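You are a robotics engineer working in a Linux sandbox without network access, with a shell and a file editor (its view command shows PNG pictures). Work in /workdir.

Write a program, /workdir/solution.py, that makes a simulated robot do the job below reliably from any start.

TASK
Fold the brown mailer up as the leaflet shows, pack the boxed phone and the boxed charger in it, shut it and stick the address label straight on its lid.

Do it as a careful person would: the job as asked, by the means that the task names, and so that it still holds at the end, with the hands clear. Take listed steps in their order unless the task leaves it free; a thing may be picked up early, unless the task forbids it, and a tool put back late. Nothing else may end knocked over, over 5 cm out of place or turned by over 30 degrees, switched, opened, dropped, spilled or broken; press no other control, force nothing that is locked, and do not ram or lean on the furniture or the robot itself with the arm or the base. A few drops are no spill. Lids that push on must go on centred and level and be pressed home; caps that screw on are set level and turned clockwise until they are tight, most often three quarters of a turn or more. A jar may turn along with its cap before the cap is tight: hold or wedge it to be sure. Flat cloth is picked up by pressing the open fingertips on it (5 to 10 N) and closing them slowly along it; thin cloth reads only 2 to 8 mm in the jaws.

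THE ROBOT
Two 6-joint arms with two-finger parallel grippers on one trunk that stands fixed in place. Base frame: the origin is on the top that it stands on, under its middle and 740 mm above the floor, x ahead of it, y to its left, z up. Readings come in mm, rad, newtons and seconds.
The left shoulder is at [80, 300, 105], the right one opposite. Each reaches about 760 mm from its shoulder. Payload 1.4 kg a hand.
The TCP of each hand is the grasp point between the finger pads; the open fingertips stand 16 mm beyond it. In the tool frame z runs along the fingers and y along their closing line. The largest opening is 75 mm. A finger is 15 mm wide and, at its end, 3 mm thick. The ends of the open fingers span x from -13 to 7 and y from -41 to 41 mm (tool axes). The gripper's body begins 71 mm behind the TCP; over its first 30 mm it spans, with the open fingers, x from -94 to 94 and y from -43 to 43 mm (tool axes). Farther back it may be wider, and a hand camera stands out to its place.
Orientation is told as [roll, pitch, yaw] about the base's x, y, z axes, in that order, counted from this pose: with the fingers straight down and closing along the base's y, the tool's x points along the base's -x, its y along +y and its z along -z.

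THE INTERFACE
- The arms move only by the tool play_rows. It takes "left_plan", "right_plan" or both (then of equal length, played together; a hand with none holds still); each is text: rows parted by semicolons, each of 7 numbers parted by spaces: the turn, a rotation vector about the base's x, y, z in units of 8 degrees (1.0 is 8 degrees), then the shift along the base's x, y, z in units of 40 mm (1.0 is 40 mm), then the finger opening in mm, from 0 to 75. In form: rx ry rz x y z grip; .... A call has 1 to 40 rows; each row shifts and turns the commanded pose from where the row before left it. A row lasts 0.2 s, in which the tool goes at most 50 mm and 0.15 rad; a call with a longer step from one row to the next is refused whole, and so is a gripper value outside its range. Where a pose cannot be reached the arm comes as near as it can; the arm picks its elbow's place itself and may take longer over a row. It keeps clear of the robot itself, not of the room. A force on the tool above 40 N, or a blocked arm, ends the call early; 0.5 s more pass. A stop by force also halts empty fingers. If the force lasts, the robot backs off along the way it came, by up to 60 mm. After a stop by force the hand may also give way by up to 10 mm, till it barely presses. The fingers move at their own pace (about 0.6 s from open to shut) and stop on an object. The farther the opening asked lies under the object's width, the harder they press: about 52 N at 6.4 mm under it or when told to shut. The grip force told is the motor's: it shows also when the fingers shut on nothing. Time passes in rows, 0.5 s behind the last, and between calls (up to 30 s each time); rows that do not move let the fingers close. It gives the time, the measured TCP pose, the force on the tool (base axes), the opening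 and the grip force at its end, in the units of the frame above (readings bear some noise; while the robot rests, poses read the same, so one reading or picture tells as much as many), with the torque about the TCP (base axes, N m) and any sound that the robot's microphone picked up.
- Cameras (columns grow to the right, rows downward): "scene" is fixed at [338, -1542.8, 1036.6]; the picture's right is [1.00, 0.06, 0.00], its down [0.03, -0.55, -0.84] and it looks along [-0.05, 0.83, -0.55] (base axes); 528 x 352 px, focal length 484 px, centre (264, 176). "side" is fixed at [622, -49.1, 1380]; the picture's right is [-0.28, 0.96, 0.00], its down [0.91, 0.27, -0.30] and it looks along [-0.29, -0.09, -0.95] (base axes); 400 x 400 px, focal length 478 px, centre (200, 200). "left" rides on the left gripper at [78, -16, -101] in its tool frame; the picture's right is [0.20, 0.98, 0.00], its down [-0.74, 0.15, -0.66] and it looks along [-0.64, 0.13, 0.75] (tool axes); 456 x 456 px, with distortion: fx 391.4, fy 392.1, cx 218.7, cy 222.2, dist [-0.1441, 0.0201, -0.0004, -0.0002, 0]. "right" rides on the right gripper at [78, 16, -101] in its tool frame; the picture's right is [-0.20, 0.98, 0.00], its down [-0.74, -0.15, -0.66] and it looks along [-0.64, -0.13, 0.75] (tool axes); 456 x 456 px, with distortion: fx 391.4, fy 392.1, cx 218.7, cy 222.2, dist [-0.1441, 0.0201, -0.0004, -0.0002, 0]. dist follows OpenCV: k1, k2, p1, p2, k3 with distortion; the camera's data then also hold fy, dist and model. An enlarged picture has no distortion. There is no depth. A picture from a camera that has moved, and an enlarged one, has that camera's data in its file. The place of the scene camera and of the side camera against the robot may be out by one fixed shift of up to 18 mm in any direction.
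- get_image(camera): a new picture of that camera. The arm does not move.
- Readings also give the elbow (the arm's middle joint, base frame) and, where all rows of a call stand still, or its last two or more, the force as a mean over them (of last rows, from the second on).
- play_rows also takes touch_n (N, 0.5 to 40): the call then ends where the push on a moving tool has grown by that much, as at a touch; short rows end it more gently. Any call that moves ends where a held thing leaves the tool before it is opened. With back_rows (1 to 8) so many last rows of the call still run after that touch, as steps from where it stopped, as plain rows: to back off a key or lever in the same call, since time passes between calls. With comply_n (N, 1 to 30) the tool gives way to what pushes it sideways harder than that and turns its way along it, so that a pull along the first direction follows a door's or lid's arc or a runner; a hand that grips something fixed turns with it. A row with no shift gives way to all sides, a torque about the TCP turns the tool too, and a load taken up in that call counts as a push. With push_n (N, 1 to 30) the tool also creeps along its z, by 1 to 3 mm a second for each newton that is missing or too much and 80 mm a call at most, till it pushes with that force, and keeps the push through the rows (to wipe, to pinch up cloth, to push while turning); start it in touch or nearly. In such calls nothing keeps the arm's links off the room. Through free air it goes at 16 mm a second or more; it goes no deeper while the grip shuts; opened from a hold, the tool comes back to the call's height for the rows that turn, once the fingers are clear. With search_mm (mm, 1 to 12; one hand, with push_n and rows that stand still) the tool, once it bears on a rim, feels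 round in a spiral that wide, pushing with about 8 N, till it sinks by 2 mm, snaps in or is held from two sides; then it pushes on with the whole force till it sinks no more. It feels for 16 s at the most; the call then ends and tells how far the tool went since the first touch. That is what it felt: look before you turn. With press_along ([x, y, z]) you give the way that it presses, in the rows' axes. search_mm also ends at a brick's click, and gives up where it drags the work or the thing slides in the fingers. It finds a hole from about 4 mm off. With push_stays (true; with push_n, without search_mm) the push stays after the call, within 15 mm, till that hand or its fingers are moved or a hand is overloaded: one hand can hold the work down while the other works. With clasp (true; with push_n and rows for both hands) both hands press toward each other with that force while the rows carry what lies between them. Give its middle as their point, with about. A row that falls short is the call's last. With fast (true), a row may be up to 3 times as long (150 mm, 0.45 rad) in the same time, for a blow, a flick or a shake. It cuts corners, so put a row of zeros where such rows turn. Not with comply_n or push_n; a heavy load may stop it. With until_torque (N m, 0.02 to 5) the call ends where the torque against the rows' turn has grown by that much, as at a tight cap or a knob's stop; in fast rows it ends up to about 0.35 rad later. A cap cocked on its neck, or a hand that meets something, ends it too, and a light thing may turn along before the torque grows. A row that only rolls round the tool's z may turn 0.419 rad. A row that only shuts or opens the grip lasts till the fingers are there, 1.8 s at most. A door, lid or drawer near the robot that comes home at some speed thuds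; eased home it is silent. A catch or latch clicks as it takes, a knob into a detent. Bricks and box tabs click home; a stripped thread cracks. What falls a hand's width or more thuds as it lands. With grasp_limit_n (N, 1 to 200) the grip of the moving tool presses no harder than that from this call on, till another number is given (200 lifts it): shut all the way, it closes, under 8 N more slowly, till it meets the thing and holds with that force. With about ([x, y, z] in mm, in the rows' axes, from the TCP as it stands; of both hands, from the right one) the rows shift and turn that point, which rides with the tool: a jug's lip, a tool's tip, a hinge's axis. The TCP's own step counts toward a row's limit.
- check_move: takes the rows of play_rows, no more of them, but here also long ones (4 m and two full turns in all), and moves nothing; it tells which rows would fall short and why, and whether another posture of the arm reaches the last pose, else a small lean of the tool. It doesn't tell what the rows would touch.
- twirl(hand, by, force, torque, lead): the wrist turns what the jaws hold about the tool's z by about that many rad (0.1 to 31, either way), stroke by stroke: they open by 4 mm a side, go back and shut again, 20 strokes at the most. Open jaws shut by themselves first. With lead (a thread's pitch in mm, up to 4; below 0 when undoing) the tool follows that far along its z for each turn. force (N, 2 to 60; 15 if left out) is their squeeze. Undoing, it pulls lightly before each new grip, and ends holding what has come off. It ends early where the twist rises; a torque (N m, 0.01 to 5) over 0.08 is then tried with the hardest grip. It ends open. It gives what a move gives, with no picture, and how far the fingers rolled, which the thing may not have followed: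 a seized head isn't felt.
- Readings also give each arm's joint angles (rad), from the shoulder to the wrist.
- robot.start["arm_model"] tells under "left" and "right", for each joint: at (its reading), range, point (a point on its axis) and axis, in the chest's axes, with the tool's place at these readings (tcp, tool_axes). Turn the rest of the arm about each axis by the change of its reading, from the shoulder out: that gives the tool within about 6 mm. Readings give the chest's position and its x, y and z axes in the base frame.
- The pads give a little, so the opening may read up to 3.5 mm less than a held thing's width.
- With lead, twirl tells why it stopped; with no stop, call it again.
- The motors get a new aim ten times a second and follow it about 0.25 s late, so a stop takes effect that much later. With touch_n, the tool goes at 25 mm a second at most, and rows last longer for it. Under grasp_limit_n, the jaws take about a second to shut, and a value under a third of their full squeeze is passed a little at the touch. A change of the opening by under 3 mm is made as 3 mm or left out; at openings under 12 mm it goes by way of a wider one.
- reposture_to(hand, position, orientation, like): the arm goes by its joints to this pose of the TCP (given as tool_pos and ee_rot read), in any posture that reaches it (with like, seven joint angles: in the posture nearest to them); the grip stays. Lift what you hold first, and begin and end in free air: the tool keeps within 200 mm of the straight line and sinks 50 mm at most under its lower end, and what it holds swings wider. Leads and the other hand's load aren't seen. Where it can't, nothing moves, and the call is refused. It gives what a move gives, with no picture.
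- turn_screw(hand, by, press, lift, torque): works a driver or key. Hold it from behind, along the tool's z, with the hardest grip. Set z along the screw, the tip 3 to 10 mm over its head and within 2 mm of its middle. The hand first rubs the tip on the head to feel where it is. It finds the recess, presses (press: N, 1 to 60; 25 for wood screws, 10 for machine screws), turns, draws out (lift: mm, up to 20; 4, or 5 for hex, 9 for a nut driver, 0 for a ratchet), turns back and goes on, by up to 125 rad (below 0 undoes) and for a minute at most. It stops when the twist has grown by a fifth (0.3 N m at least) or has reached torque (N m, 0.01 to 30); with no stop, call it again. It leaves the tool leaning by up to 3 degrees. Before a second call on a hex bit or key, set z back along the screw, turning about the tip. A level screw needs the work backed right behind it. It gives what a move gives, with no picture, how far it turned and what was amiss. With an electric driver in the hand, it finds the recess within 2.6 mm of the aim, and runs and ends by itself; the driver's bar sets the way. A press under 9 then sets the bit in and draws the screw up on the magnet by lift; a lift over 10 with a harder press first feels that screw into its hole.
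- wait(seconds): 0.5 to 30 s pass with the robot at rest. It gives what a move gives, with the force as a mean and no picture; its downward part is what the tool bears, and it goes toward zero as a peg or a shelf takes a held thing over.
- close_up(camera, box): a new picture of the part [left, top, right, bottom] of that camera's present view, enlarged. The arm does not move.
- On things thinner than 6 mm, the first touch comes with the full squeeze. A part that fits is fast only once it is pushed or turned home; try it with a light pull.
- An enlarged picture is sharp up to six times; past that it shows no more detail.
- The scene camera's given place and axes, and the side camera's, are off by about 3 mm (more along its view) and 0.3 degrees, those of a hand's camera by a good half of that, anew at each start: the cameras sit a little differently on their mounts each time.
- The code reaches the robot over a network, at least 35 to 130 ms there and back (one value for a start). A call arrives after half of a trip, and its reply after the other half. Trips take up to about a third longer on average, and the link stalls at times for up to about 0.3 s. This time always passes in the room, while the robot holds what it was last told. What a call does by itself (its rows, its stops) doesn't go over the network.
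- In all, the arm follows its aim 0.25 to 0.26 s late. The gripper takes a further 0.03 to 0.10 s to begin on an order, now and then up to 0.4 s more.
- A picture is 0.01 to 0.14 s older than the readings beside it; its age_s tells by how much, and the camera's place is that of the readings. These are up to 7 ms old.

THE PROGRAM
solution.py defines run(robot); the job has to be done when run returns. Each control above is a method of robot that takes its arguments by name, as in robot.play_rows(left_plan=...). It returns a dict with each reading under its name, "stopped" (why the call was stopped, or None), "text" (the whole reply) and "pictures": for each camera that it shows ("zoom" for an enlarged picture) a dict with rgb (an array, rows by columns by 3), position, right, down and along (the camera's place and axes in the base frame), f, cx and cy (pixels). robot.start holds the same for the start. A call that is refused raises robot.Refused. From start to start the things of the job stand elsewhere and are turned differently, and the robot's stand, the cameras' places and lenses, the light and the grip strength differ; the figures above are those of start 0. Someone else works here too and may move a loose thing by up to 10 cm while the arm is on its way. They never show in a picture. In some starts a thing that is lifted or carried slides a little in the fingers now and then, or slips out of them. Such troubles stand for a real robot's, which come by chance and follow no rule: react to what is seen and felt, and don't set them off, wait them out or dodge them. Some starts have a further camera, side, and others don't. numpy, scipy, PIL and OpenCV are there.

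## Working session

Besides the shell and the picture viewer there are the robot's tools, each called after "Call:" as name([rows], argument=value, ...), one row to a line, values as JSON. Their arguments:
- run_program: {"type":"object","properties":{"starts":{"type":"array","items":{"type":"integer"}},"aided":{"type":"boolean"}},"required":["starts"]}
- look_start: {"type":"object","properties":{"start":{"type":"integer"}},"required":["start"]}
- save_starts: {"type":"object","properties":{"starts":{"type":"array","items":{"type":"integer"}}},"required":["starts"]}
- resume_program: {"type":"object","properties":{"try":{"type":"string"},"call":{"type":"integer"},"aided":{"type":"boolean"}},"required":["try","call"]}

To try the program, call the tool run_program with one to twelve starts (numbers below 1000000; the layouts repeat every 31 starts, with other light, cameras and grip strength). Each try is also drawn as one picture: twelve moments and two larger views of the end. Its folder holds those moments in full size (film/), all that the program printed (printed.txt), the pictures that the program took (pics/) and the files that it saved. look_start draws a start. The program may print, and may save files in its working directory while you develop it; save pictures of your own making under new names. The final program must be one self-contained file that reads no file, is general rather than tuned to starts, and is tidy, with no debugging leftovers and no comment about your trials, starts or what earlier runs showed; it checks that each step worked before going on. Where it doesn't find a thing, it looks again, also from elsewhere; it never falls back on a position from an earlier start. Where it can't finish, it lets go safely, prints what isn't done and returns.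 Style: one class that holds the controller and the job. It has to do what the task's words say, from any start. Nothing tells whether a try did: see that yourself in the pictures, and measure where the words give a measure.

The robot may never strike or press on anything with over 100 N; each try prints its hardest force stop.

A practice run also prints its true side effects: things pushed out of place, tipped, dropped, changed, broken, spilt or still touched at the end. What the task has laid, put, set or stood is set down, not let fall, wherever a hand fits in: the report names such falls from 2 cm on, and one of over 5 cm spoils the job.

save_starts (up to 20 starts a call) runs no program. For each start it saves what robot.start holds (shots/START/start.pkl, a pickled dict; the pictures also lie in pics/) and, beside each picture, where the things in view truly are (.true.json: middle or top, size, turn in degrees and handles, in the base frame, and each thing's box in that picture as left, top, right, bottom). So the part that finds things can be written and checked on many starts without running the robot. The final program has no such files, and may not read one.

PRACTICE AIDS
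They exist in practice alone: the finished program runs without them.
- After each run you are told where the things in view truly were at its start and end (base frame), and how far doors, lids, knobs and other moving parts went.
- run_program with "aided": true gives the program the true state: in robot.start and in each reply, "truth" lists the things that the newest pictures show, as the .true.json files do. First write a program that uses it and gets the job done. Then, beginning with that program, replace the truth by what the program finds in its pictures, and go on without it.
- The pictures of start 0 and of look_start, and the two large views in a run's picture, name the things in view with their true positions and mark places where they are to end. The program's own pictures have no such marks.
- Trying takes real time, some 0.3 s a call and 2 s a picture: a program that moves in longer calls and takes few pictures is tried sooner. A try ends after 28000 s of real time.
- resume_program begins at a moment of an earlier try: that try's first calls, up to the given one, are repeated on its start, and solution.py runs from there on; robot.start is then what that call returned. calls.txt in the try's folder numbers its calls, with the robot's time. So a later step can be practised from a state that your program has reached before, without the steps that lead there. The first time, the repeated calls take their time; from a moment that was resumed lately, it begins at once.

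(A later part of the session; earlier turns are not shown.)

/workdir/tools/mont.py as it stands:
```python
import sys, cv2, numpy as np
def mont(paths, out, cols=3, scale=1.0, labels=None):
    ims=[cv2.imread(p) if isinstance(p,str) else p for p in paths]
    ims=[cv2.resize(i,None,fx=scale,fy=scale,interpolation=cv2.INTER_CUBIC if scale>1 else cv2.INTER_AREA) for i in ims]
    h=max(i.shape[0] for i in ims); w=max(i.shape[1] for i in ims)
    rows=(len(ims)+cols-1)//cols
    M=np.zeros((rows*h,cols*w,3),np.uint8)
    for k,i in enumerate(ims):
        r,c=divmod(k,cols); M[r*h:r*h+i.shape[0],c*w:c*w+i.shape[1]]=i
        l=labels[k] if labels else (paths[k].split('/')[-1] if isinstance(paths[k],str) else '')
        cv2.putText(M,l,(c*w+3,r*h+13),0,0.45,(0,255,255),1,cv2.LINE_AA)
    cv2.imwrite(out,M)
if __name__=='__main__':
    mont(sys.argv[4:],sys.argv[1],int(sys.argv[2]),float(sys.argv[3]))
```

```bash
cd /workdir && cat dev/h.py; cat dev/x9.py
```

```text
def setup(c,k=13,edge=398):
    if k in OFF: c.joint_offset={'left':np.array(OFF[k][0]),'right':np.array(OFF[k][1])}
    c.anchor(*HANDS); c.sync(); c.edge=edge
    for n,m in(('feeder','label feeder'),('phone','boxed phone'),('charger','boxed charger')):
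        if m in c.truth: t=c.truth[m]; c.things[n]=(flat_pose(*t['centre'][:2],t['yaw']),np.array(t['size']))
def up(P,z): return shift(0,0,z)@P
def plan(c,h,stops,opening=0,point=TIP,tag='',skip=(),other=True,**kw):
    "stops: (place in box frame, axes in box frame, give, folds)"
    out=[]; info=[]
    for p,R,give,folds in stops:
        P,t,d=c.reach(h,apply(c.box,p),c.box[:3,:3]@R,give,c.surroundings(folds=folds,skip=skip),point,opening=opening,other=c.balls_now(OTHER[h]) if other else None,**kw)
        out.append(P); info.append(f'{t:.0f}/{d:.1f}')
    c.log('  plan',tag,h[0],' '.join(info)); return out
def hold(c,h,p,R,force=20,grip=50,give=(10,15,30),other=False):
    P,=plan(c,h,[([*p,CARD+4],R,give,{})],grip,tag='hold',also=[(0,0,25)],other=other)
    c.travel(h,up(P,25),grip); c.move(h,P); c.move(h,rest=9,push_n=force,press_along=[0,0,-1],push_stays=True,tag='hold')
def rise(c,h,z=30,grip=None):
    c.anchor(h); c.nudge(h,[0,0,z],step=12,grip=grip); c.anchor(h)
def away(c,h):
    s=1 if h=='left' else -1
    c.travel(h,tip_pose(tool_axes(180,20),[330,s*330,170]))
def grab_wall(c,h,Y,side,lean=10,depth=28):
    a=c.folds['front']
    P,=plan(c,h,[([66.4+(63-depth)*cos(a),Y,64.5-depth],tool_axes(90*side,lean),(0,20,0),{})],40,tag='grab',skip=['front'],also=[(0,0,45)])
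    c.travel(h,up(P,45),40); c.move(h,P,step=10); c.move(h,grip=0,tag='grabbed')
def carry(c,h,boxes,lift=7,side=1,lean=10):
    G=inverse(c.box)@c.aim[h]; W=[]
    for B in boxes: W.append(up(B@G,lift))
    c.move(h,up(c.aim[h],lift),step=5); c.move(h,*W,step=10); c.move(h,boxes[-1]@G,step=4,tag='carried'); c.box=boxes[-1]
def carry2(c,h,goal,Y,side,lean,depth=28):
    a=c.folds['front']; G=tip_pose(tool_axes(90*side,lean),[66.4+(63-depth)*cos(a),Y,64.5-depth])
    c.log('  carry trouble',[round(c.trouble(h,between(c.box,goal,t)@G,c.surroundings(between(c.box,goal,t),skip=['front']),0,c.balls_now(OTHER[h]))) for t in(0,.5,1)])
    P=c.box@G; c.travel(h,up(P,45),40); c.move(h,P,step=10); c.move(h,grip=0)
    c.move(h,up(P,7),step=5); c.move(h,*[up(between(c.box,goal,t)@G,7) for t in(.25,.5,.75,1)],step=10); c.move(h,goal@G,step=4); c.box=goal
    c.move(h,grip=30); rise(c,h,50)
def side_axes(s,phi,lean): return rotation([-s*phi,0,0])@tool_axes(0,lean)
def ear(c,h,s,f,last=145,phi=40,lean=20,show=True):
    n=('front ear' if f>0 else 'back ear',s); g=(10,15,20)
    at=lambda e,r=42,hh=38,off=4:apply(panel_pose(n,{**c.folds,n:e}),[f*(66.4+hh),s*(104.8+r),-off])
    R=side_axes(s,phi,lean)
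    W=plan(c,h,[(at(0,60,70,30),R,g,{}),(at(0,off=28),R,g,{})]+[(at(e),R,g,{n:e}) for e in np.linspace(0,last,7)]+[(at(last-70,50,75),R,g,{n:85})],skip=[n],tag=short(n))
    c.travel(h,W[0],0); c.move(h,*W[1:9],step=8,tag='ear'); c.strain(h,W[8],most=15,within=2); c.state('ear',[h]); c.see('ear',rad=170,show=show)
    c.move(h,W[7],W[6],W[9],step=10); c.see('ear off',rad=170,show=False); c.sync()
def ear(c,h,s,f,last=150,lean=20,show=True,secs=0):
    n=('front ear' if f>0 else 'back ear',s); g=(10,15,20)
    at=lambda e,r=50,hh=16,off=4:apply(panel_pose(n,{**c.folds,n:e}),[f*(66.4+hh),s*(104.8+r),-off])
    R=lambda e:side_axes(s,np.interp(e,[60,130],[52,25]),lean)
    W=plan(c,h,[(at(min(0,c.folds[n]),60,60,30),R(0),g,{}),(at(min(0,c.folds[n]),off=25),R(0),g,{})]+[(at(e,hh=np.interp(e,[60,130],[16,24])),R(e),g,{n:e}) for e in np.linspace(0,last,7)]+[(at(last-70,50,75),R(130),g,{n:85})],skip=[n],tag=short(n))
    c.travel(h,W[0],0); c.move(h,*W[1:9],step=8,tag='ear'); c.strain(h,W[8],most=15,within=2); c.state('ear',[h]); c.see('ear',rad=170,show=show)
    if secs: c.take(c.robot.wait(seconds=secs))
    c.move(h,W[7],W[6],W[9],step=10); c.see('ear off',rad=170,show=False); c.sync()
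def things(c):
    for n,m in(('feeder','label feeder'),('phone','boxed phone'),('charger','boxed charger'),('label','address label')):
        if m in c.truth: t=c.truth[m]; c.things[n]=(flat_pose(*t['centre'][:2],t['yaw']),np.array([*t['size'][:2],78 if n=='label' else t['size'][2]]))

def local(c,h): return apply(inverse(c.box),c.tip(h))
def crease(c,h,f,Y,goal=153,secs=10):
    n='front' if f>0 else 'back'; g=(10,10,10); H=lambda r:tool_axes(90,0,-f*r)
    arc=lambda a,r:vec(f*(66.4+r*cos(a)),Y,r*sin(a))
    W=plan(c,h,[([f*125,Y,30],H(56),g,{})]+[(arc(a,44)-[f*8*sin(a),0,0],H(56),g,{}) for a in(65,85,100,115)]+[(arc(a,48)+3*vec(f*sin(a),0,-cos(a))-[f*10,0,0],H(45),g,{}) for a in(130,140)],skip=[n,'lid','flap',('wing',1),('wing',-1),(n+' ear',1),(n+' ear',-1)])
    c.travel(h,W[0],0); c.move(h,*W[1:],step=10,tag='in')
    for k in range(10):
        p=local(c,h); a=np.degrees(np.arctan2(p[2]-1.5,f*p[0]-66.4))
        if a>goal or norm(c.force(h))>28: break
        c.nudge(h,c.box[:3,:3]@vec(-f*0.6,0,-0.8)*np.clip(1.3*(goal+1-a),2,8),step=4)
    c.state(f'polar {a:.0f}',[h]); c.take(c.robot.wait(seconds=secs)); c.see('held',show=False)
    c.move(h,*W[:0:-1],W[0],step=10); c.see('off',show=False)
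def stand_lid(c,h,s,bend=22):
    g=(10,10,15); R=side_axes(s,78,-5); sk=['lid','back',('wing',s),('back ear',s),'flap']
    at=lambda b,l,off:apply(panel_pose('lid',{'back':b,'lid':l}),[-129.3-45,s*72,-off])
    b,l=c.folds['back'],c.folds['lid']
    W=plan(c,h,[(at(b,l,30)+[0,s*110,0],R,g,{}),(at(b,l,25),R,g,{}),(at(90,l,7),R,g,{'back':90}),(at(90,0,7),R,g,{'back':90,'lid':0}),(at(90,bend,7),R,g,{'back':90,'lid':bend})],skip=sk,tag='lid')
    c.travel(h,W[0],0); c.move(h,*W[1:],step=8); c.strain(h,W[-1],most=15,within=2); c.state('lid',[h]); c.see('lid',rad=200)
    c.move(h,W[3],W[2],W[0],step=10); c.see('lid off',show=False); c.sync()
def nudge_front(c,h,s):
    g=(10,15,20); R=side_axes(s,30,25)
    W=plan(c,h,[([105,s*75,75],R,g,{}),([100,s*75,45],R,g,{}),([66,s*75,45],R,g,{})],skip=['front',('front ear',s)],tag='nudge')
    c.travel(h,W[0],0); c.move(h,*W[1:],step=8,tag='nudge'); c.see('nudge',show=False); c.move(h,W[1],W[0],step=10); c.see('nudge off',show=False); c.sync()
def side(c,h,s,X=-20,X2=None,lean=22,u=112):
    g=(0,12,0); sk=[(n,s) for n in('outer','rim','inner','front ear','back ear')]; X2=X if X2 is None else X2
    R=lambda phi:side_axes(s,phi,lean)
    arc=lambda a,r=103:[X+(X2-X)*min(1,a/50),s*(108.2+r*cos(a)-14*sin(a)*(a<60)),1.5+r*sin(a)]
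    W=plan(c,h,[([X,s*265,25],R(54),g,{}),([X,s*260,-12],R(54),g,{}),([X,s*212,-12],R(54),g,{})]+[(arc(a),R(54),g,{}) for a in(10,30,50,70,88)],skip=sk,tag='side')
    c.travel(h,W[0],0); c.move(h,*W[1:],step=8,tag='raised'); c.see('raised',rad=170)
    if c.truth[('left' if s<0 else 'right')+' outer wall']['now']<40: return
    for U,L in(((84,94),(124,54)),((72,78),(u+3,44)),((69,62),(u,40)),((73,48),(u,35)),((82,37),(u,31)),((92,31),(u-1,30))):
        d=np.subtract(L,U); w=norm(d); phi=np.degrees(np.arctan2(-d[1],d[0]))
        P,=plan(c,h,[([X2,s*L[0],L[1]],R(phi),g,{})],w,point=(-3,-s*w/2,16),skip=sk,tag=f'phi {phi:.0f} w {w:.0f}')
        lag=apply(c.aim[h],TIP)-c.tip(h)
        if not c.move(h,shift(0.7*lag)@P,grip=[w],step=5): c.move(h,P,grip=[w],step=5)
        c.strain(h,P,most=18,within=2,tries=2); c.state('roll',[h]); c.see(f'roll{U[1]}',rad=150,show=U[1]<40)
    P,=plan(c,h,[([X2,s*105,30],R(0),g,{})],10,skip=sk)
    c.mark('rolled')
    if not c.move(h,P,grip=0,step=5,rest=3,tag='squeeze'): c.move(h,P,grip=0,step=5,rest=3,tag='squeeze')
    c.see('squeeze',rad=150)
    c.move(h,grip=30); rise(c,h,60); c.see('off',rad=170)

def flatten(c,h,f,goal=158,secs=10,tag=''):
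    "press a leaning wall down"
    for k in range(12):
        F=c.box[:3,:3].T@c.force(h); p=local(c,h)+0.3*F; a=np.degrees(np.arctan2(p[2]-1.5,f*p[0]-66.4))-3
        if a>goal or norm(F)>30: break
        c.nudge(h,c.box[:3,:3]@vec(-f*0.3,0,-0.95)*np.clip(1.1*(goal+1-a),2,7),step=4)
    c.state(f'{tag} est {a:.0f}',[h]); c.take(c.robot.wait(seconds=secs)); c.see('held',show=False)
def ear(c,h,s,f,last=150,lean=20,show=False,secs=10):
    n=('front ear' if f>0 else 'back ear',s); g=(10,15,20); w={n[0].split()[0]:90}; e0=min(0,c.folds[n])
    at=lambda e,r=50,hh=16,off=4:apply(panel_pose(n,{**w,n:e}),[f*(66.4+hh),s*(104.8+r),-off])
    R=lambda e:side_axes(s,np.interp(e,[60,130],[52,25]),lean)
    W=plan(c,h,[(at(e0,60,70,32),R(0),g,{}),(at(e0,off=28),R(0),g,{})]+[(at(e,hh=np.interp(e,[60,130],[16,24])),R(e),g,{n:e}) for e in np.linspace(e0,last,8)]+[(at(last-70,50,75),R(130),g,{n:85})],skip=[n],tag=short(n))
    c.travel(h,W[0],0); c.move(h,*W[1:10],step=8); c.strain(h,W[9],most=15,within=2); c.state('ear',[h]); c.see('ear',rad=170,show=show)
    if secs: c.take(c.robot.wait(seconds=secs))
    c.move(h,W[8],W[7],W[10],step=10); c.see('ear off',rad=170,show=False); c.sync()

def overfold(c,h,f,Y,R,goal=160,secs=10):
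    n='front' if f>0 else 'back'; g=(10,12,12); a0=c.folds[n]
    arc=lambda a,r,off=0:vec(f*(66.4+r*cos(a)+off*sin(a)),Y,1.5+r*sin(a)-off*cos(a))
    W=plan(c,h,[(arc(a0,50,35)+[0,0,10],R(a0),g,{})]+[(arc(a,48,-4),R(a),g,{}) for a in np.linspace(a0,140,6)],skip=[n,'lid','flap',('wing',1),('wing',-1),(n+' ear',1),(n+' ear',-1)],tag='over')
    c.travel(h,W[0],0); c.move(h,*W[1:],step=10)
    for k in range(12):
        F=c.box[:3,:3].T@c.force(h); p=local(c,h)+0.3*F; u=vec(f*p[0]-66.4,p[2]-1.5); a=bearing(u)
        if a>goal or norm(F)>28: break
        d=arc(min(goal+2,a+9),48)-p; d[1]=0
        c.nudge(h,c.box[:3,:3]@(d*1.3),step=4)
    c.state(f'est {a:.0f} k {k}',[h]); c.take(c.robot.wait(seconds=secs)); c.see('held',c=(0,0,60))
    c.move(h,*W[::-1],step=10); c.see('off',show=False); c.sync()

def bear(c,h,f,goal,secs=10,r=50):
    arc=lambda a:vec(f*(66.4+r*cos(a)),0,1.5+r*sin(a))
    for k in range(12):
        F=c.box[:3,:3].T@c.force(h); p=local(c,h)+0.3*F; u=vec(f*p[0]-66.4,p[2]-1.5); a=bearing(u)
        if a>goal-1 or norm(F)>28: break
        d=arc(min(goal+1,a+8))-p; d[1]=0
        c.nudge(h,c.box[:3,:3]@(d*1.3),step=4)
    c.state(f'est {a:.0f} k {k}'); c.take(c.robot.wait(seconds=secs)); c.see('held',c=(0,0,60),show=False)
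def overfold(c,h,f,Y,R,goal=160,secs=10):
    n='front' if f>0 else 'back'; g=(10,12,12); a0=c.folds[n]
    arc=lambda a,r,off=0:vec(f*(66.4+r*cos(a)+off*sin(a)),Y,1.5+r*sin(a)-off*cos(a))
    W=plan(c,h,[(arc(a0,50,35)+[0,0,10],R(a0),g,{})]+[(arc(a,50,-2),R(a),g,{}) for a in np.linspace(a0,135,6)],skip=[n,'lid','flap',('wing',1),('wing',-1),(n+' ear',1),(n+' ear',-1)],tag='over')
    c.travel(h,W[0],0); c.move(h,*W[1:],step=10); bear(c,h,f,goal,secs)
    c.move(h,*W[::-1],step=10); c.see('off',show=False); c.sync()

def keep_on(c,h,*path,**k):
    for _ in range(3):
        if c.move(h,*path,**k): return True
        if 'left the tool' not in c.reading['text']: return False
        path=path[-1:]
def side(c,h,s,X=-15,X2=15,lean=25,u=112):
    g=(0,12,0); sk=[(n,s) for n in('outer','rim','inner','front ear','back ear')]
    R=lambda phi:side_axes(s,phi,lean)
    arc=lambda a,r=103:[X+(X2-X)*min(1,a/50),s*(108.2+r*cos(a)-14*sin(a)*(a<60)),1.5+r*sin(a)]
    W=plan(c,h,[([X,s*265,25],R(54),g,{}),([X,s*260,-12],R(54),g,{}),([X,s*212,-12],R(54),g,{})]+[(arc(a),R(54),g,{}) for a in(10,30,50,70,88)],skip=sk,tag='side')
    c.travel(h,W[0],0); c.move(h,*W[1:],step=8,tag='raised'); c.see('raised',rad=170,show=False)
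    for U,L in(((84,94),(124,54)),((72,78),(u+3,44)),((69,62),(u,40)),((71,44),(u,33)),((78,27),(u,22)),((84,15),(u,14))):
        d=np.subtract(L,U); w=norm(d); phi=np.degrees(np.arctan2(-d[1],d[0]))
        P,t,_=c.reach(h,apply(c.box,[X2,s*L[0],L[1]]),c.box[:3,:3]@R(phi),g,c.surroundings(skip=sk),(-3,-s*w/2,16),opening=w,margin=0)
        keep_on(c,h,shift(0.7*(apply(c.aim[h],TIP)-c.tip(h)))@P,grip=[w],step=5)
        c.strain(h,P,most=15,within=3,tries=1); c.state('roll',[h]); c.see(f'roll{U[1]}',rad=150,show=False)
    at=lambda z:c.reach(h,apply(c.box,[X2,s*105.5,z]),c.box[:3,:3]@R(0),g,c.surroundings(skip=sk),opening=9,margin=0)[0]
    keep_on(c,h,at(16),grip=0,rest=4,step=4,grasp_limit_n=12,tag='squeeze'); c.see('squeeze',rad=150,show=False)
    keep_on(c,h,at(28),step=3,rest=3,tag='up'); c.see('up',rad=150,show=False)
    keep_on(c,h,at(28),rest=2,grasp_limit_n=4); keep_on(c,h,at(14),step=2,tag='down'); c.see('down',rad=150,show=False)
    c.move(h,grip=30,grasp_limit_n=200); rise(c,h,75); c.see('off',rad=170); c.sync()

def side(c,h,s,X=-15,X2=15,lean=25,u=112):
    g=(0,12,0); sk=[(n,s) for n in('outer','rim','inner','front ear','back ear')]
    R=lambda phi:side_axes(s,phi,lean)
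    arc=lambda a,r=103:[X+(X2-X)*min(1,a/50),s*(108.2+r*cos(a)-14*sin(a)*(a<60)),1.5+r*sin(a)]
    W=plan(c,h,[([X,s*265,25],R(54),g,{}),([X,s*260,-12],R(54),g,{}),([X,s*212,-12],R(54),g,{})]+[(arc(a),R(54),g,{}) for a in(10,30,50,70,88)],skip=sk,tag='side')
    c.travel(h,W[0],0); c.move(h,*W[1:],step=8,tag='raised'); c.see('raised',rad=170,show=False)
    for U,L in(((84,94),(124,54)),((72,78),(u+3,44)),((69,62),(u,40)),((71,44),(u,33)),((78,27),(u,22)),((84,15),(u,14))):
        d=np.subtract(L,U); w=norm(d); phi=np.degrees(np.arctan2(-d[1],d[0]))
        P,t,_=c.reach(h,apply(c.box,[X2,s*L[0],L[1]]),c.box[:3,:3]@R(phi),g,c.surroundings(skip=sk),(-3,-s*w/2,16),opening=w,margin=0)
        keep_on(c,h,shift(0.7*(apply(c.aim[h],TIP)-c.tip(h)))@P,grip=[w],step=5)
        c.strain(h,P,most=15,within=3,tries=1); c.state('roll',[h])
    at=lambda y,z:c.reach(h,apply(c.box,[X2,s*y,z]),c.box[:3,:3]@R(0),g,c.surroundings(skip=sk),opening=9,margin=0)[0]
    keep_on(c,h,at(103,21),grip=[17],rest=2,step=3,tag='squeeze'); c.see('squeeze',rad=150,show=False)
    keep_on(c,h,at(105.5,29),grip=[8],step=3,rest=2,tag='up'); c.see('up',rad=150,show=False)
    keep_on(c,h,at(105.5,29),grip=16,rest=2); keep_on(c,h,at(105.5,38),step=4); keep_on(c,h,at(105.5,38),grip=0,rest=3,grasp_limit_n=4,tag='light'); keep_on(c,h,at(105.5,24),step=2,tag='down'); c.see('down',rad=150,show=False)
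    c.move(h,grip=30,grasp_limit_n=200); rise(c,h,75); c.see('off',rad=170); c.sync()

def edge_axes(s,t,cam=-1):
    z=vec(cos(t),-s*sin(t),0); x=cam*vec(-sin(t),-s*cos(t),0)
    return np.c_[x,np.cross(z,x),z]
def fold_stop(c,n,folds,p,R,give):
    M=panel_pose(n,{**c.folds,**folds}); return (apply(M,p),M[:3,:3]@R,give,folds)
def flap(c,h,s,last=122,t=55,secs=10):
    l=c.folds['lid']; R=edge_axes(s,t); p=vec(-273,s*45,1.5); g=(0,0,0); sk=['flap','lid']; f0=c.folds['flap']
    st=[fold_stop(c,'flap',{'flap':f0},p-70*R[:,2],R,(0,15,0))]+[fold_stop(c,'flap',{'flap':f,'lid':l-12*f/last},p,R,(0,5,0)) for f in np.linspace(f0,last,8)]
    st+=[fold_stop(c,'flap',{'flap':70,'lid':l-6},p-d*R[:,2],R,(10,15,10) if d else g) for d in(0,62)]
    W=plan(c,h,st,20,skip=sk,tag='flap')
    c.travel(h,W[0],36); c.move(h,W[1],step=10,tag='at'); c.move(h,grip=0); c.move(h,*W[2:9],step=8,tag='bent'); c.see('flap',c=(-60,0,130),rad=200)
    c.take(c.robot.wait(seconds=secs)); c.move(h,W[7],W[6],W[9],step=10); c.move(h,grip=30); c.move(h,W[10],step=10); c.see('flap off',c=(-60,0,130),rad=200,show=False); c.sync()
< truncated lines 193-243 >
...for z,g in((95,(12,15,0)),(45,(5,8,0)),(3,(0,0,0)))],w)
    A2,t,d=c.reach(h,apply(A,TIP)+[0,0,70],P[:3,:3],(10,20,0),c.surroundings(),opening=75); c.move(h,A2)
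    c.travel(h,W[0]); c.move(h,*W[1:],step=8,tag='down'); c.move(h,rest=3,push_n=3,tag='set'); c.move(h,grip=min(75,w+12)); c.anchor(h); c.move(h,W[1],W[0],step=12); c.see(name,show=False)
    c.log(np.array(apply(inverse(c.box),c.truth['boxed '+name]['centre'])),c.truth['boxed '+name]['yaw']-yaw_of(c.box))
def funnel(c,lam,f,a,b,t=0,s=1,Y=0):
    "lid finger at a from the crease, flap finger at b"
    C=vec(-66.4+129.7*cos(lam),64.5+129.7*sin(lam)); n=lambda q:vec(cos(q),sin(q))
    U=C-a*n(lam)+1.5*n(lam+90); L=C+b*n(lam-f)+1.5*n(lam-f+90)
    return U,L
def jaws(U,L,Y,s,t):
    d=np.subtract(L,U); w=norm(d); m=(np.add(U,L))/2
    return ([m[0],Y,m[1]],rotation([0,-bearing(d),0])@tool_axes(90*s,t)),w

def shut(c,h,s,t=20,Y=0,stop=True):
    sk=['lid','flap',('wing',1),('wing',-1)]; o=OTHER[h]; l0=90-c.folds['lid']; n=lambda q:vec(cos(q),sin(q)); g=(4,20,4)
    C=lambda lam:vec(-66.4,64.5)+129.7*n(lam)
    def straddle(U,lam,q=0): return (*jaws(U,U+75*n(q),Y,s,t)[0],g,{'lid':90-lam})
    st=[straddle(C(l0)+[-14,50],l0),straddle(C(l0)+[-14,-20],l0)]+[straddle(C(a)+[-4,-22],a) for a in np.linspace(l0,80,3)]+[straddle(funnel(c,a,70,25,0)[0],a,q) for a,q in((65,0),(52,3),(42,6))]
    W=plan(c,h,st,75,skip=sk,tag='pull')
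    c.travel(h,W[0],75); c.move(h,*W[1:5],step=8,tag='80'); c.see('80',c=(0,0,80),rad=170,show=False); c.move(h,*W[5:],step=8,tag='42'); c.see('42',c=(0,0,80),rad=170); c.sync()
    if stop:
        R=rotation([0,-24,0])@side_axes(-s,0,0)@np.eye(3); R=rotation([0,-24,0])@tool_axes(-90*s,45)
        W=plan(c,o,[([-100,Y,50],R,(8,12,8),{}),([-70,Y,38],R,(8,12,8),{})],skip=['back'],tag='stop')
        c.travel(o,W[0],0); c.move(o,W[1],step=5,tag='stop'); c.see('stop',c=(0,0,80),rad=170,show=False); c.sync()
    for lam,f,a,b in((40,72,25,42),(34,90,30,42),(28,112,35,42),(19,112,35,32)):
        (p,R),w=jaws(*funnel(c,lam,f,a,b),Y,s,t); P,=plan(c,h,[(p,R,g,{'lid':90-lam,'flap':f})],w,skip=sk)
        keep_on(c,h,P,grip=[w],step=4); c.strain(h,P,most=12,within=2,tries=1); c.state(f'{lam} {f}',[h]); c.see(f'f{lam}',c=(0,0,80),rad=150,show=lam<30)
    U=funnel(c,17,0,35,0)[0]; U2=vec(32,66); U3=vec(32,58)
    W=plan(c,h,[(*jaws(U,U+42*n(-10),Y,s,t)[0],g,{}),(*jaws(U,U+75*n(0),Y,s,t)[0],g,{}),(*jaws(U2,U2+75*n(0),Y,s,t)[0],g,{})],60,skip=sk+['front'])
    keep_on(c,h,W[0],step=4); keep_on(c,h,W[1],grip=[75],step=4); keep_on(c,h,W[2],step=4,tag='home'); c.see('home',c=(0,0,80),rad=150,show=False)
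    c.move(h,rest=6,push_n=10,press_along=[0,0,-1],tag='press'); c.see('pressed',c=(0,0,80),rad=150,show=False); c.take(c.robot.wait(seconds=10))
    rise(c,h,70); c.see('free',c=(0,0,80),rad=150,show=False)
    if stop: c.anchor(o); c.nudge(o,c.box[:3,:3]@vec(-30,0,40))
    away(c,h); away(c,o); c.see('shut',c=(0,0,60),rad=150); c.see('shut','scene',c=(0,0,60),rad=150); c.sync()

def why(c,h,P,blocks,opening):
    q,room=c.solve(h,P); b=c.balls(h,P,q,opening); g=gaps(b,blocks); i=4+g[4:].argmin()
    k=int(np.argmin([gaps(b[i:i+1],(blocks[0][k:k+1],blocks[1][k:k+1]))[0] for k in range(len(blocks[0]))]))
    o=c.balls_now(OTHER[h]); ap=(np.linalg.norm(b[:,None,:3]-o[:,:3],axis=2)-b[:,3:]-o[:,3])
    return f'room {room:.0f} q{np.degrees(q).round()} ball {i} at {apply(inverse(c.box),b[i,:3])} gap {g[i]:.0f} block at {apply(inverse(c.box),blocks[0][k][:3,3])} apart {ap.min():.0f}'
def plan(c,h,stops,opening=0,point=TIP,tag='',skip=(),other=True,**kw):
    out=[]; info=[]
    for p,R,give,folds in stops:
        B=c.surroundings(folds=folds,skip=skip)
        P,t,d=c.reach(h,apply(c.box,p),c.box[:3,:3]@R,give,B,point,opening=opening,other=c.balls_now(OTHER[h]) if other else None,**kw)
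        out.append(P); info.append(f'{t:.0f}/{d:.1f}')
        if t>5: c.log('    why',tag,len(out)-1,why(c,h,P,B,opening))
    c.log('  plan',tag,h[0],' '.join(info)); return out
def shut(c,h,s,t=20,Y=0,a=32,b=38,F=116):
    sk=['lid','flap',('wing',1),('wing',-1)]; n=lambda q:vec(cos(q),sin(q)); l0=90-c.folds['lid']; g=(0,12,0)
    def at(lam,off=4,a=a):
        p=vec(-66.4,64.5)+(129.7-a)*n(lam)+off*n(lam+90)
        return ([p[0],Y,p[1]],rotation([0,np.interp(lam,[38,111],[-38,-48]),0])@tool_axes(90*s,t),(6,15,10) if lam>45 else g,{'lid':90-lam})
    W=plan(c,h,[at(l0,25,-30),at(l0,18)]+[at(l,np.interp(l,[38,80],[1.5,4])) for l in np.linspace(l0,38,6)],0,skip=['lid'],tag='pull')
    c.travel(h,W[0],0); c.move(h,*W[1:],step=8,tag='38'); c.see('38',c=(0,0,80),rad=150,show=False)
    def go(U,L,tag,show=False,fix=True):
        (p,R),w=jaws(U,L,Y,s,t); P,=plan(c,h,[(p,R,g,{})],w,skip=sk+['front'])
        keep_on(c,h,P,grip=[w],step=4)
        c.state(tag,[h]); c.see(tag,c=(0,0,80),rad=150,show=show)
    U,L=funnel(c,38,c.folds['flap'],a,b); w=norm(L-U)
    go(U,U+w*n(38),'open'); go(U,U+w*n(15),'rock'); go(U,L,'touch',True)
    for lam,f in((35,92),(30,F),(24,F)): go(*funnel(c,lam,f,a,b),f'f{lam}',lam==24)
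    U,L=funnel(c,20,F,a,b); go(U,L,'f20'); w=norm(L-U)
    go(U,U+w*n(25),'let'); U=funnel(c,10,F,a,b)[0]; go(U,U+w*n(15),'10'); U=funnel(c,0,F,a,b)[0]; go(U,U+w*n(8),'0')
    c.move(h,rest=6,push_n=10,press_along=[0,0,-1],tag='press'); c.see('pressed',c=(0,0,80),rad=150,show=False); c.take(c.robot.wait(seconds=10))
    rise(c,h,70); c.see('free',c=(0,0,80),rad=150,show=False)
    away(c,h); c.see('shut',c=(0,0,60),rad=150); c.see('shut','scene',c=(0,0,60),rad=130); c.sync()

def lid_down(c,h,s,t=20,Y=0,last=10,secs=6):
    n=lambda q:vec(cos(q),sin(q)); l0=90-c.folds['lid']
    def at(lam,off=4,a=32):
        p=vec(-66.4,64.5)+(129.7-a)*n(lam)+off*n(lam+90)
        return ([p[0],Y,p[1]],rotation([0,np.interp(lam,[10,111],[-15,-48]),0])@tool_axes(90*s,t),(6,15,10),{'lid':90-lam})
    W=plan(c,h,[at(l0,25,-30),at(l0,18)]+[at(l,np.interp(l,[38,80],[1.5,4])) for l in np.linspace(l0,last,8)]+[at(50,25)],0,skip=['lid'],tag='pull')
    c.travel(h,W[0],0); c.move(h,*W[1:-1],step=8,tag='down'); c.see('down',c=(0,0,80),rad=150,show=False); c.take(c.robot.wait(seconds=secs))
    c.move(h,W[-3],W[-4],W[-1],step=8); c.see('rest',c=(0,0,80),rad=150,show=False); c.sync()
def shut(c,h,s,t=20,Y=0,a=32,b=36,F=116):
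    sk=['lid','flap',('wing',1),('wing',-1)]; n=lambda q:vec(cos(q),sin(q)); l0=90-c.folds['lid']; g=(0,12,0); f0=c.folds['flap']
    def P(U,L):
        (p,R),w=jaws(U,L,Y,s,t); return plan(c,h,[(p,R,g,{})],w,skip=sk+['front'])[0],w
    def go(U,L,tag,show=False,step=3):
        M,w=P(U,L); keep_on(c,h,M,grip=[w],step=step)
        c.state(tag,[h]); c.see(tag,c=(0,0,80),rad=150,show=show)
    U,L=funnel(c,l0,f0,a,b); d=bearing(L-U)+8; U=U+20*n(l0+90)
    M,w=P(U,U+72*n(d)); c.travel(h,M,72)
    l1=l0-6; U,L=funnel(c,l1,f0,a,b); go(U,U+72*n(d-6),'on',step=5)
    U,L=funnel(c,36,f0,a,b); go(U,L,'touch',True)
    for lam,f in((35,92),(32,F),(24,F),(19,F)): go(*funnel(c,lam,f,a,b),f'f{lam}',lam==19)
    U,L=funnel(c,17,F,a,b); w=norm(L-U)
    go(U,U+w*n(-15),'let'); U=funnel(c,10,F,a,b)[0]; go(U,U+w*n(10),'10'); U=funnel(c,0,F,a,b)[0]; go(U,U+w*n(10),'0')
    c.move(h,rest=6,push_n=8,press_along=[0,0,-1],tag='press'); c.see('pressed',c=(0,0,80),rad=150,show=False); c.take(c.robot.wait(seconds=10))
    rise(c,h,70); c.see('free',c=(0,0,80),rad=150,show=False)
    away(c,h); c.see('shut',c=(0,0,60),rad=150); c.see('shut','scene',c=(0,0,60),rad=130); c.sync()
def shut(c,h,s,t=20,Y=0,a=32,b=36,F=116):
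    sk=['lid','flap',('wing',1),('wing',-1)]; n=lambda q:vec(cos(q),sin(q)); l0=90-c.folds['lid']; g=(0,12,0); f0=c.folds['flap']
    def P(U,L):
        (p,R),w=jaws(U,L,Y,s,t); return plan(c,h,[(p,R,g,{})],w,skip=sk+['front'])[0],w
    def go(U,L,tag,show=False,step=3,keep=0.8):
        M,w=P(U,L); keep_on(c,h,shift(keep*(apply(c.aim[h],TIP)-c.tip(h)))@M,grip=[w],step=step); c.strain(h,M,most=25,within=2,tries=2)
        c.state(tag,[h]); c.see(tag,c=(0,0,80),rad=150,show=show); c.box=c.true_box()
    U,L=funnel(c,l0,f0,a,b); d=bearing(L-U)-12; U=U+25*n(l0+90)
    M,w=P(U,U+75*n(d)); c.travel(h,M,75)
    U,L=funnel(c,38,f0,a,b); go(U,L,'touch',True)
    for lam,f in((37,92),(34,F),(26,F),(19,F)): go(*funnel(c,lam,f,a,b),f'f{lam}',lam==19)
    U,L=funnel(c,17,F,a,b); w=norm(L-U)
    go(U,U+w*n(-15),'let',keep=0); U=funnel(c,10,F,a,b)[0]; go(U,U+w*n(5),'10'); U=funnel(c,1,F,a,b)[0]; go(U,U+w*n(5),'0')
    c.move(h,rest=6,push_n=8,press_along=[0,0,-1],tag='press'); c.see('pressed',c=(0,0,80),rad=150,show=False)
    rise(c,h,30); c.see('free',c=(0,0,80),rad=150,show=False)
    away(c,h); c.see('shut',c=(0,0,60),rad=150); c.see('shut','scene',c=(0,0,60),rad=130); c.sync()

def label_axes(s,tilt,dev=0):
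    "label frame: x toward the overhang; the tool points to s*y and down, its camera toward -x"
    z=vec(0,s*cos(tilt),-sin(tilt)); x=vec(-1,0,0)
    return rotation([0,0,-s*dev])@np.c_[x,np.cross(z,x),z]
def take_label(c,hands=HANDS):
    t=c.truth['address label']; L=flat_pose(*t['centre'][:2],t['yaw']-90)@shift(0,0,75); best=[]
    c.things.pop('label',None)
    for h in hands:
        for s in(1,-1):
            for tilt in(25,30,35,40,45):
                for dev in(-10,0,10,20,30):
                    P=L@tip_pose(label_axes(s,tilt,dev),[36,-s*16,-2],(0,0,16))
                    tr=c.trouble(h,P,c.surroundings(),26,c.balls_now(OTHER[h]),margin=3)
                    best.append((tr+(tilt/20)**2+(dev/20)**2,tr,h,s,tilt,dev,P))
    best.sort(key=lambda b:b[0]); [c.log('  opt',*b[:6]) for b in best[:4]]
    _,_,h,s,tilt,dev,P=best[0]
    A=shift(L[:3,:3]@vec(25,-s*25,5))@P
    c.travel(h,A,30); c.move(h,P,step=6); c.strain(h,P,most=8,within=1,tries=2); c.state('at',[h]); c.pic(h,'at'); c.zoom('side',L[:3,3],110,'at')
    c.move(h,grip=0,rest=2,tag='pinch'); c.pic(h,'pinch')
    for k,d in enumerate(([5,0,12],[0,0,15],[10,0,20],[20,0,40])):
        keep_on(c,h,shift(L[:3,:3]@vec(*d))@c.aim[h],step=4); c.state('peel',[h]); c.pic(h,f'peel{k}'); c.log(c.truth['address label'])
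    c.zoom('side',c.tip(h),110,'off'); c.zoom('scene',c.tip(h),110,'off'); c.log(c.truth['address label'],c.truth['label feeder'])
    c.held=(h,s,tilt,dev)
def lay_label(c):
    h,s,tilt,dev=c.held; o=OTHER[h]
    def lab(tag,show=True):
        c.see(tag,c=(0,10,66),rad=110,show=show); t=c.truth['address label']; c.log('   label',apply(inverse(c.true_box()),t['centre']),round(wrap(t['yaw']-90-yaw_of(c.true_box()),180),1),t['tilt'],t['foot_top_z'])
    P,t,d=c.reach(h,c.tip(h)+[-20,-60,20],c.tool(h)[:3,:3],(25,25,25),c.surroundings()); c.anchor(h); c.move(h,P,step=8)
    best=[]
    for tl in(25,30,35,40,45,50):
      for yaw in(0,180):
        G=c.box@flat_pose(0,20,yaw)@shift(0,0,66)
        P=G@tip_pose(label_axes(s,tl,dev),[36,-s*16,6],(0,0,16))
        best.append((sum(c.trouble(h,up(P,z),c.surroundings(),0,None,margin=3) for z in(0,30))+(tl/20)**2,tl,yaw,P,G))
    best.sort(key=lambda b:b[0]); c.log(best[0][:3],best[1][:3]); _,tl,yaw,P,G=best[0]
    A,t,d=c.reach(h,apply(P,TIP)+[0,0,75],P[:3,:3],(15,15,15),c.surroundings())
    c.things['safe']=(c.box,vec(140,220,110)); c.travel(h,A); del c.things['safe']; lab('over'); c.pic(h,'over')
    z=46*sin(tl)
    c.move(h,up(P,z+8),step=6); c.strain(h,up(P,z+8),most=8,within=1); lab('near',False)
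    c.move(h,shift(apply(c.aim[h],TIP)-c.tip(h))@up(P,z-8),step=4); lab('touch',False)
    c.move(h,shift(apply(c.aim[h],TIP)-c.tip(h))@shift(G[:3,:3]@vec(0,-s*46*(1-cos(tl))*0.7,0))@P,step=4,tag='down'); lab('down'); c.pic(h,'down')
    Q=plan(c,o,[(apply(inverse(c.box)@G,[-18,s*8,zz]),tool_axes(90 if o=='right' else -40,30),(25,25,60),{}) for zz in(35,4)],skip=['lid'],tag='press')
    c.travel(o,Q[0],0); c.move(o,Q[1],step=6); c.move(o,rest=6,push_n=5,press_along=[0,0,-1],push_stays=True,tag='press'); lab('pressed'); c.mark('pressed')
    c.move(h,up(c.aim[h],5),grip=[12],rest=2,step=3); lab('open'); c.pic(h,'open')
    for k in range(3):
        keep_on(c,h,shift(G[:3,:3]@vec(8,-s*10,2))@c.aim[h],step=3); c.state('out',[h]); lab('out'); 
    c.pic(h,'out'); rise(c,h,20); away(c,h); rise(c,o,30); lab('free'); away(c,o); c.see('end','scene',c=(0,10,66),rad=100)
def exp(c):
    setup(c); things(c)
    R=tool_axes(110,15); P=c.box@tip_pose(R,[-20,0,7])
    c.travel('left',up(P,25),60); c.move('left',P)
    c.move('left',rest=5,push_n=8); c.nudge('left',[60,0,0],step=4,rest=2,push_n=8,tag='drag'); rise(c,'left',25)
    c.see('drag',show=False); c.sync()
    hold(c,'left',(-40,55),tool_axes(110,15),20,0)
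    Y=-45; g=(10,10,10); h='right'
    arc=lambda a,r:vec(66.4+r*cos(a),Y,r*sin(a))
    H=tool_axes(180,-35,45)
    W=plan(c,h,[([160,Y,30],H,g,{}),([150,Y,-15],H,g,{}),([116,Y,-15],H,g,{})]+[(arc(a,48)+[-14*sin(a),0,0],tool_axes(180,-35+a*0.3,45-a*0.1),g,{}) for a in (0,20,40,60,80,100,120)]+[(arc(a,48)+3*vec(sin(a),0,-cos(a))-[16,0,0],tool_axes(180,5,30),g,{}) for a in(135,145)],point=(6,0,16),skip=['front',('front ear',1),('front ear',-1)])
    c.travel(h,W[0],0); c.move(h,*W[1:],step=8,tag='145'); c.see('145',show=False)
    flatten(c,h,1)
    rise(c,h,30); c.nudge(h,[70,0,40],step=10); rise(c,'left',60); c.see('off'); c.sync(); away(c,h)
    carry2(c,'left',flat_pose(328,101,100),30,1,10); c.see('S2',show=False); c.sync(); c.mark('S2')
    back(c)
def back(c):
    h='right'
    hold(c,'left',(28,10),tool_axes(90,10,-12),20,0)
    g=(10,10,10); H=tool_axes(90,0,56); Y=-82
    arc=lambda a,r,Y=Y:vec(-66.4-r*cos(a),Y,r*sin(a))
    lid=lambda a,r:vec(-126+10*(a>80)-r*cos(a),Y+25,22*min(1,a/100)+r*sin(a))
    sk=['back','lid','flap',('wing',1),('wing',-1),('back ear',1),('back ear',-1)]
    W=plan(c,h,[([-345,Y+25,25],H,g,{}),([-340,Y+25,-18],H,g,{}),([-292,Y+25,-18],H,g,{})]+[(lid(a,r),H,g,{}) for a,r in((10,160),(30,148),(50,130),(64,112),(90,98),(120,92))],skip=sk)
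    c.travel(h,W[0],0); c.move(h,*W[1:],step=10,tag='lid'); c.see('lid',c=(-100,0,60),rad=200); c.take(c.robot.wait(seconds=3))
    W=plan(c,h,[(lid(60,95),H,g,{}),([-175,Y,30],H,g,{}),([-155,Y,-10],H,g,{}),([-110,Y,-10],H,g,{})]+[(arc(a,44,np.interp(a,[25,100],[Y,-35]))+[10*sin(a),0,0],H,g,{}) for a in(25,45,65,85,100,115)]+[(arc(a,48,-35)+3*vec(-sin(a),0,-cos(a))+[12,0,0],tool_axes(90,0,45),g,{}) for a in(132,)],skip=sk)
    c.move(h,*W[:3],step=10,tag='down'); c.see('down',c=(-100,0,60),rad=200)
    if not c.move(h,W[3],step=6,tag='under'): return
    c.see('under',c=(-100,0,60),rad=200,show=False)
    c.move(h,*W[4:],step=8,tag='130'); c.see('130',c=(-50,0,100),rad=200); c.mark('130')
    c.anchor(h); c.nudge(h,[0,0,-16],step=6,tag='bear'); c.see('bear',show=False)
    c.anchor('left'); c.nudge('left',[0,0,20],step=10); c.nudge('left',c.box[:3,:3]@vec(25,0,55),step=10); c.nudge('left',c.box[:3,:3]@vec(120,0,30),step=15); c.state('free',[h]); c.see('free')
    flatten(c,h,-1)
    c.anchor(h); c.nudge(h,c.box[:3,:3]@vec(-25,0,22),step=6); c.nudge(h,c.box[:3,:3]@vec(-80,0,0),step=10); c.see('off'); c.sync(); c.mark('back')
```

```bash
cd /workdir && sed -n 192,245p dev/h.py; grep -n "def back" -A22 dev/x9.py | head -5; ls runs | tail -30; cat tools/off.py tools/cal.py; ls tools; ls shots | wc -l
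```

```text
    c.take(c.robot.wait(seconds=secs)); c.move(h,W[7],W[6],W[9],step=10); c.move(h,grip=30); c.move(h,W[10],step=10); c.see('flap off',c=(-60,0,130),rad=200,show=False); c.sync()
def wing(c,h,s,last=115,t=72,secs=5,deep=36):
    n=('wing',s); R=edge_axes(s,t); p=vec(-195,s*110,1.5); g=(0,8,0); sk=[n,'lid']; w0=c.folds.get(n,0)
    st=[fold_stop(c,n,{n:w0},p-70*R[:,2],R,g)]+[fold_stop(c,n,{n:w},p,R,g) for w in np.linspace(w0,last,7)]
    st+=[fold_stop(c,n,{n:62},p-d*R[:,2],R,g) for d in(0,70)]
    W=plan(c,h,st,20,skip=sk,tag='wing')
    c.travel(h,W[0],36); c.move(h,W[1],step=10,tag='at'); c.move(h,grip=3); c.move(h,*W[2:8],step=8,tag='bent'); c.see('wing',c=(-60,0,130),rad=200)
    c.take(c.robot.wait(seconds=secs)); c.move(h,W[6],W[5],W[8],step=10); c.move(h,grip=30); c.move(h,W[9],step=10); c.see('wing off',c=(-60,0,130),rad=200,show=False); c.sync()
    R=edge_axes(s,80); at=lambda Y,w:fold_stop(c,'lid',{},[-195,s*Y,w/2-5],R,g)
    W=plan(c,h,[at(165,46),at(96.4-deep,46),at(96.4-deep,12)],46,skip=sk,tag='nip')
    c.travel(h,W[0],46); c.move(h,W[1],step=8,tag='in'); c.see('in',c=(-60,0,130),rad=200)
    keep_on(c,h,W[2],grip=[12],step=3,rest=2,tag='nip'); c.see('nip',c=(-60,0,130),rad=200)
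    c.move(h,W[1],grip=[60],step=5); c.move(h,W[0],step=10); c.see('nip off',c=(-60,0,130),rad=200); c.sync()
def wing(c,h,s,last=108,t=85,secs=0,deep=36,nip=12,secs2=3):
    n=('wing',s); R=edge_axes(s,t); p=vec(-188,s*116,1.5); g=(0,6,0); sk=[n,'lid']; w0=c.folds.get(n,0)
    st=[fold_stop(c,n,{n:w0},p-60*R[:,2],R,g)]+[fold_stop(c,n,{n:w},p,R,g) for w in np.linspace(w0,last,7)]
    st+=[fold_stop(c,n,{n:55},p-d*R[:,2],R,g) for d in(0,55)]
    W=plan(c,h,st,20,skip=sk,tag='wing')
    c.travel(h,W[0],36); c.move(h,W[1],step=10,tag='at'); c.move(h,grip=3); c.move(h,*W[2:8],step=8,tag='bent'); c.see('wing',c=(-60,0,130),rad=200)
    if secs: c.take(c.robot.wait(seconds=secs))
    c.move(h,W[6],W[5],W[8],step=10); c.move(h,grip=30); c.move(h,W[9],step=10); c.see('wing off',c=(-60,0,130),rad=200,show=False); c.sync()
    R=edge_axes(s,80); at=lambda Y,w:fold_stop(c,'lid',{},[-195,s*Y,w/2-5],R,g)
    W=plan(c,h,[at(160,46),at(96.4-deep,46),at(96.4-deep,nip),at(96.4-deep,75),at(150,75)],46,skip=sk,tag='nip')
    c.travel(h,W[0],46); c.move(h,W[1],step=8,tag='in')
    keep_on(c,h,W[2],grip=[nip],step=3,rest=2,tag='nip'); c.see('nip',c=(-60,0,130),rad=200,show=False)
    if secs2: c.take(c.robot.wait(seconds=secs2))
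    c.move(h,W[3],grip=[75],step=5); c.see('open',c=(-60,0,130),rad=200,show=False); c.move(h,W[4],step=10); c.see('nip off',c=(-60,0,130),rad=200); c.sync()
def wing(c,h,s,last=98,t=85,secs=0,deep=36,nip=12,secs2=3):
    n=('wing',s); R=edge_axes(s,t); p=vec(-188,s*116,1.5); g=(0,6,0); sk=[n,'lid']; w0=c.folds.get(n,0)
    Y=rotation([s*12,0,0])
    st=[fold_stop(c,n,{n:w0},p-50*R[:,2]+[0,0,6],Y@R,(8,10,0))]+[fold_stop(c,n,{n:w0},p,Y@R,g)]+[fold_stop(c,n,{n:w},p,R,g) for w in np.linspace(w0,last,7)[1:]]
    st+=[fold_stop(c,n,{n:55},p-d*R[:,2],R,g) for d in(0,50)]
    W=plan(c,h,st,20,skip=sk,tag='wing')
    c.travel(h,W[0],40); c.move(h,W[1],step=10,tag='at'); c.move(h,grip=3); c.move(h,*W[2:8],step=8,tag='bent'); c.see('wing',c=(-60,0,130),rad=200)
    if secs: c.take(c.robot.wait(seconds=secs))
    c.move(h,W[6],W[5],W[8],step=10); c.move(h,grip=30); c.move(h,W[9],step=10); c.see('wing off',c=(-60,0,130),rad=200,show=False); c.sync()
    R=edge_axes(s,80); at=lambda y,w,k=1:fold_stop(c,'lid',{},[-195,s*y,w/2-6],rotation([s*12*k,0,0])@R,(6,8,0))
    W=plan(c,h,[at(150,33),at(96.4-deep,33,.5),at(96.4-deep,nip,0),at(96.4-deep,75,.5),at(120,75),at(150,75,1.5)],46,skip=sk,tag='nip')
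    c.travel(h,W[0],33); c.move(h,W[1],step=8,tag='in'); c.see('in',c=(-60,0,130),rad=200,show=False)
    keep_on(c,h,W[2],grip=[nip],step=3,rest=2,tag='nip'); c.see('nip',c=(-60,0,130),rad=200,show=False)
    if secs2: c.take(c.robot.wait(seconds=secs2))
    c.move(h,W[3],grip=[75],step=5); c.see('open',c=(-60,0,130),rad=200,show=False); c.move(h,*W[4:],step=10); c.see('nip off',c=(-60,0,130),rad=200); c.sync()
    away(c,h)

def pack(c,name,z0,h='right',cam=90):
    frame,size=c.things[name]; y=yaw_of(frame)+(90 if size[1]>size[0] else 0); sh=c.arms[h]['point'][0]
    y=y+180*(cos(y-bearing(frame[:3,3]-sh))>0); w=min(size[:2]); zt=max(4,size[2]-15)
    P=tip_pose(tool_axes(y,0),frame[:3,3]+[12*cos(y),12*sin(y),zt])
    A,t,d=c.reach(h,apply(P,TIP)+[0,0,40],P[:3,:3],(10,15,0),c.surroundings(),opening=75); c.log(name,size,y,'pick',t,d,c.solve(h,P)[1])
    c.travel(h,A,75); c.move(h,up(P,20),P,step=8); c.anchor(h); c.strain(h,P,most=8,within=1.5,tries=1,); c.move(h,grip=w-4,rest=2,tag='grip')
    F0=c.force(h); c.move(h,A,step=8,tag='lift'); c.log('weight',c.force(h)-F0); del c.things[name]
    W=plan(c,h,[([12,20*sin(cam),z0+zt+z],tool_axes(cam,0),g,{}) for z,g in((95,(12,15,0)),(45,(5,8,0)),(3,(0,0,0)))],w)
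    A2,t,d=c.reach(h,apply(A,TIP)+[0,0,70],P[:3,:3],(10,20,0),c.surroundings(),opening=75); c.move(h,A2)
    c.travel(h,W[0]); c.move(h,*W[1:],step=8,tag='down'); c.move(h,rest=3,push_n=3,tag='set'); c.move(h,grip=min(75,w+12)); c.anchor(h); c.move(h,W[1],W[0],step=12); c.see(name,show=False)
17:def back(c):
18-    h='right'
19-    hold(c,'left',(28,10),tool_axes(90,10,-12),20,0)
20-    g=(10,10,10); H=tool_axes(90,0,56); Y=-82
21-    arc=lambda a,r,Y=Y:vec(-66.4-r*cos(a),Y,r*sin(a))
050_start13
051_start13
052_start13
053_start13
054_start13
055_start13
056_start13
057_start13
058_start13
059_start13
060_start0
060_start1
060_start13
060_start15
060_start19
060_start21
060_start24
060_start27
060_start28
060_start3
060_start6
060_start7
061_start15
062_start1
062_start15
062_start21
062_start22
062_start28
062_start6
063_start15
import glob,pickle,sys,os,json,time
exec(compile(''.join(open(f).read() for f in sorted(glob.glob('/workdir/src/[a-y]_*.py'))),'SRC','exec'))
np.set_printoptions(precision=1, suppress=True, linewidth=200)
sys.path.insert(0,'/workdir/tools')
from mont import mont
class Fake:
    def __init__(s,k): s.start=pickle.load(open(f'/workdir/shots/{k}/start.pkl','rb'))
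def truth(s):
    th={}
    for c in ['scene','side','left','right']:
        for t in json.load(open(f'/workdir/shots/{s}/pics/000_{c}.true.json'))['things']: th[t['name']]=t
    return th
exec(open('/workdir/tools/off.py').read())
def load(path,k):
    rec=pickle.load(open(path+'/rec.pkl','rb'))
    for r in rec: r['pic']['rgb']=cv2.imdecode(r['pic']['rgb'],1)[:,:,::-1].copy()
    f=Fake(k); c=MailerJob(f); return c,rec
def mkview(c,r):
    c.reading=r['r']; return c.view(r['cam'],r['pic'])
def tbox(T):
    m=T['brown mailer']; return flat_pose(*m['centre'][:2],m['yaw']-90)
def xyy(M): return np.r_[M[:2,3],yaw_of(M)]
cal.py
dry.py
mont.py
off.py
sub.py
31
```

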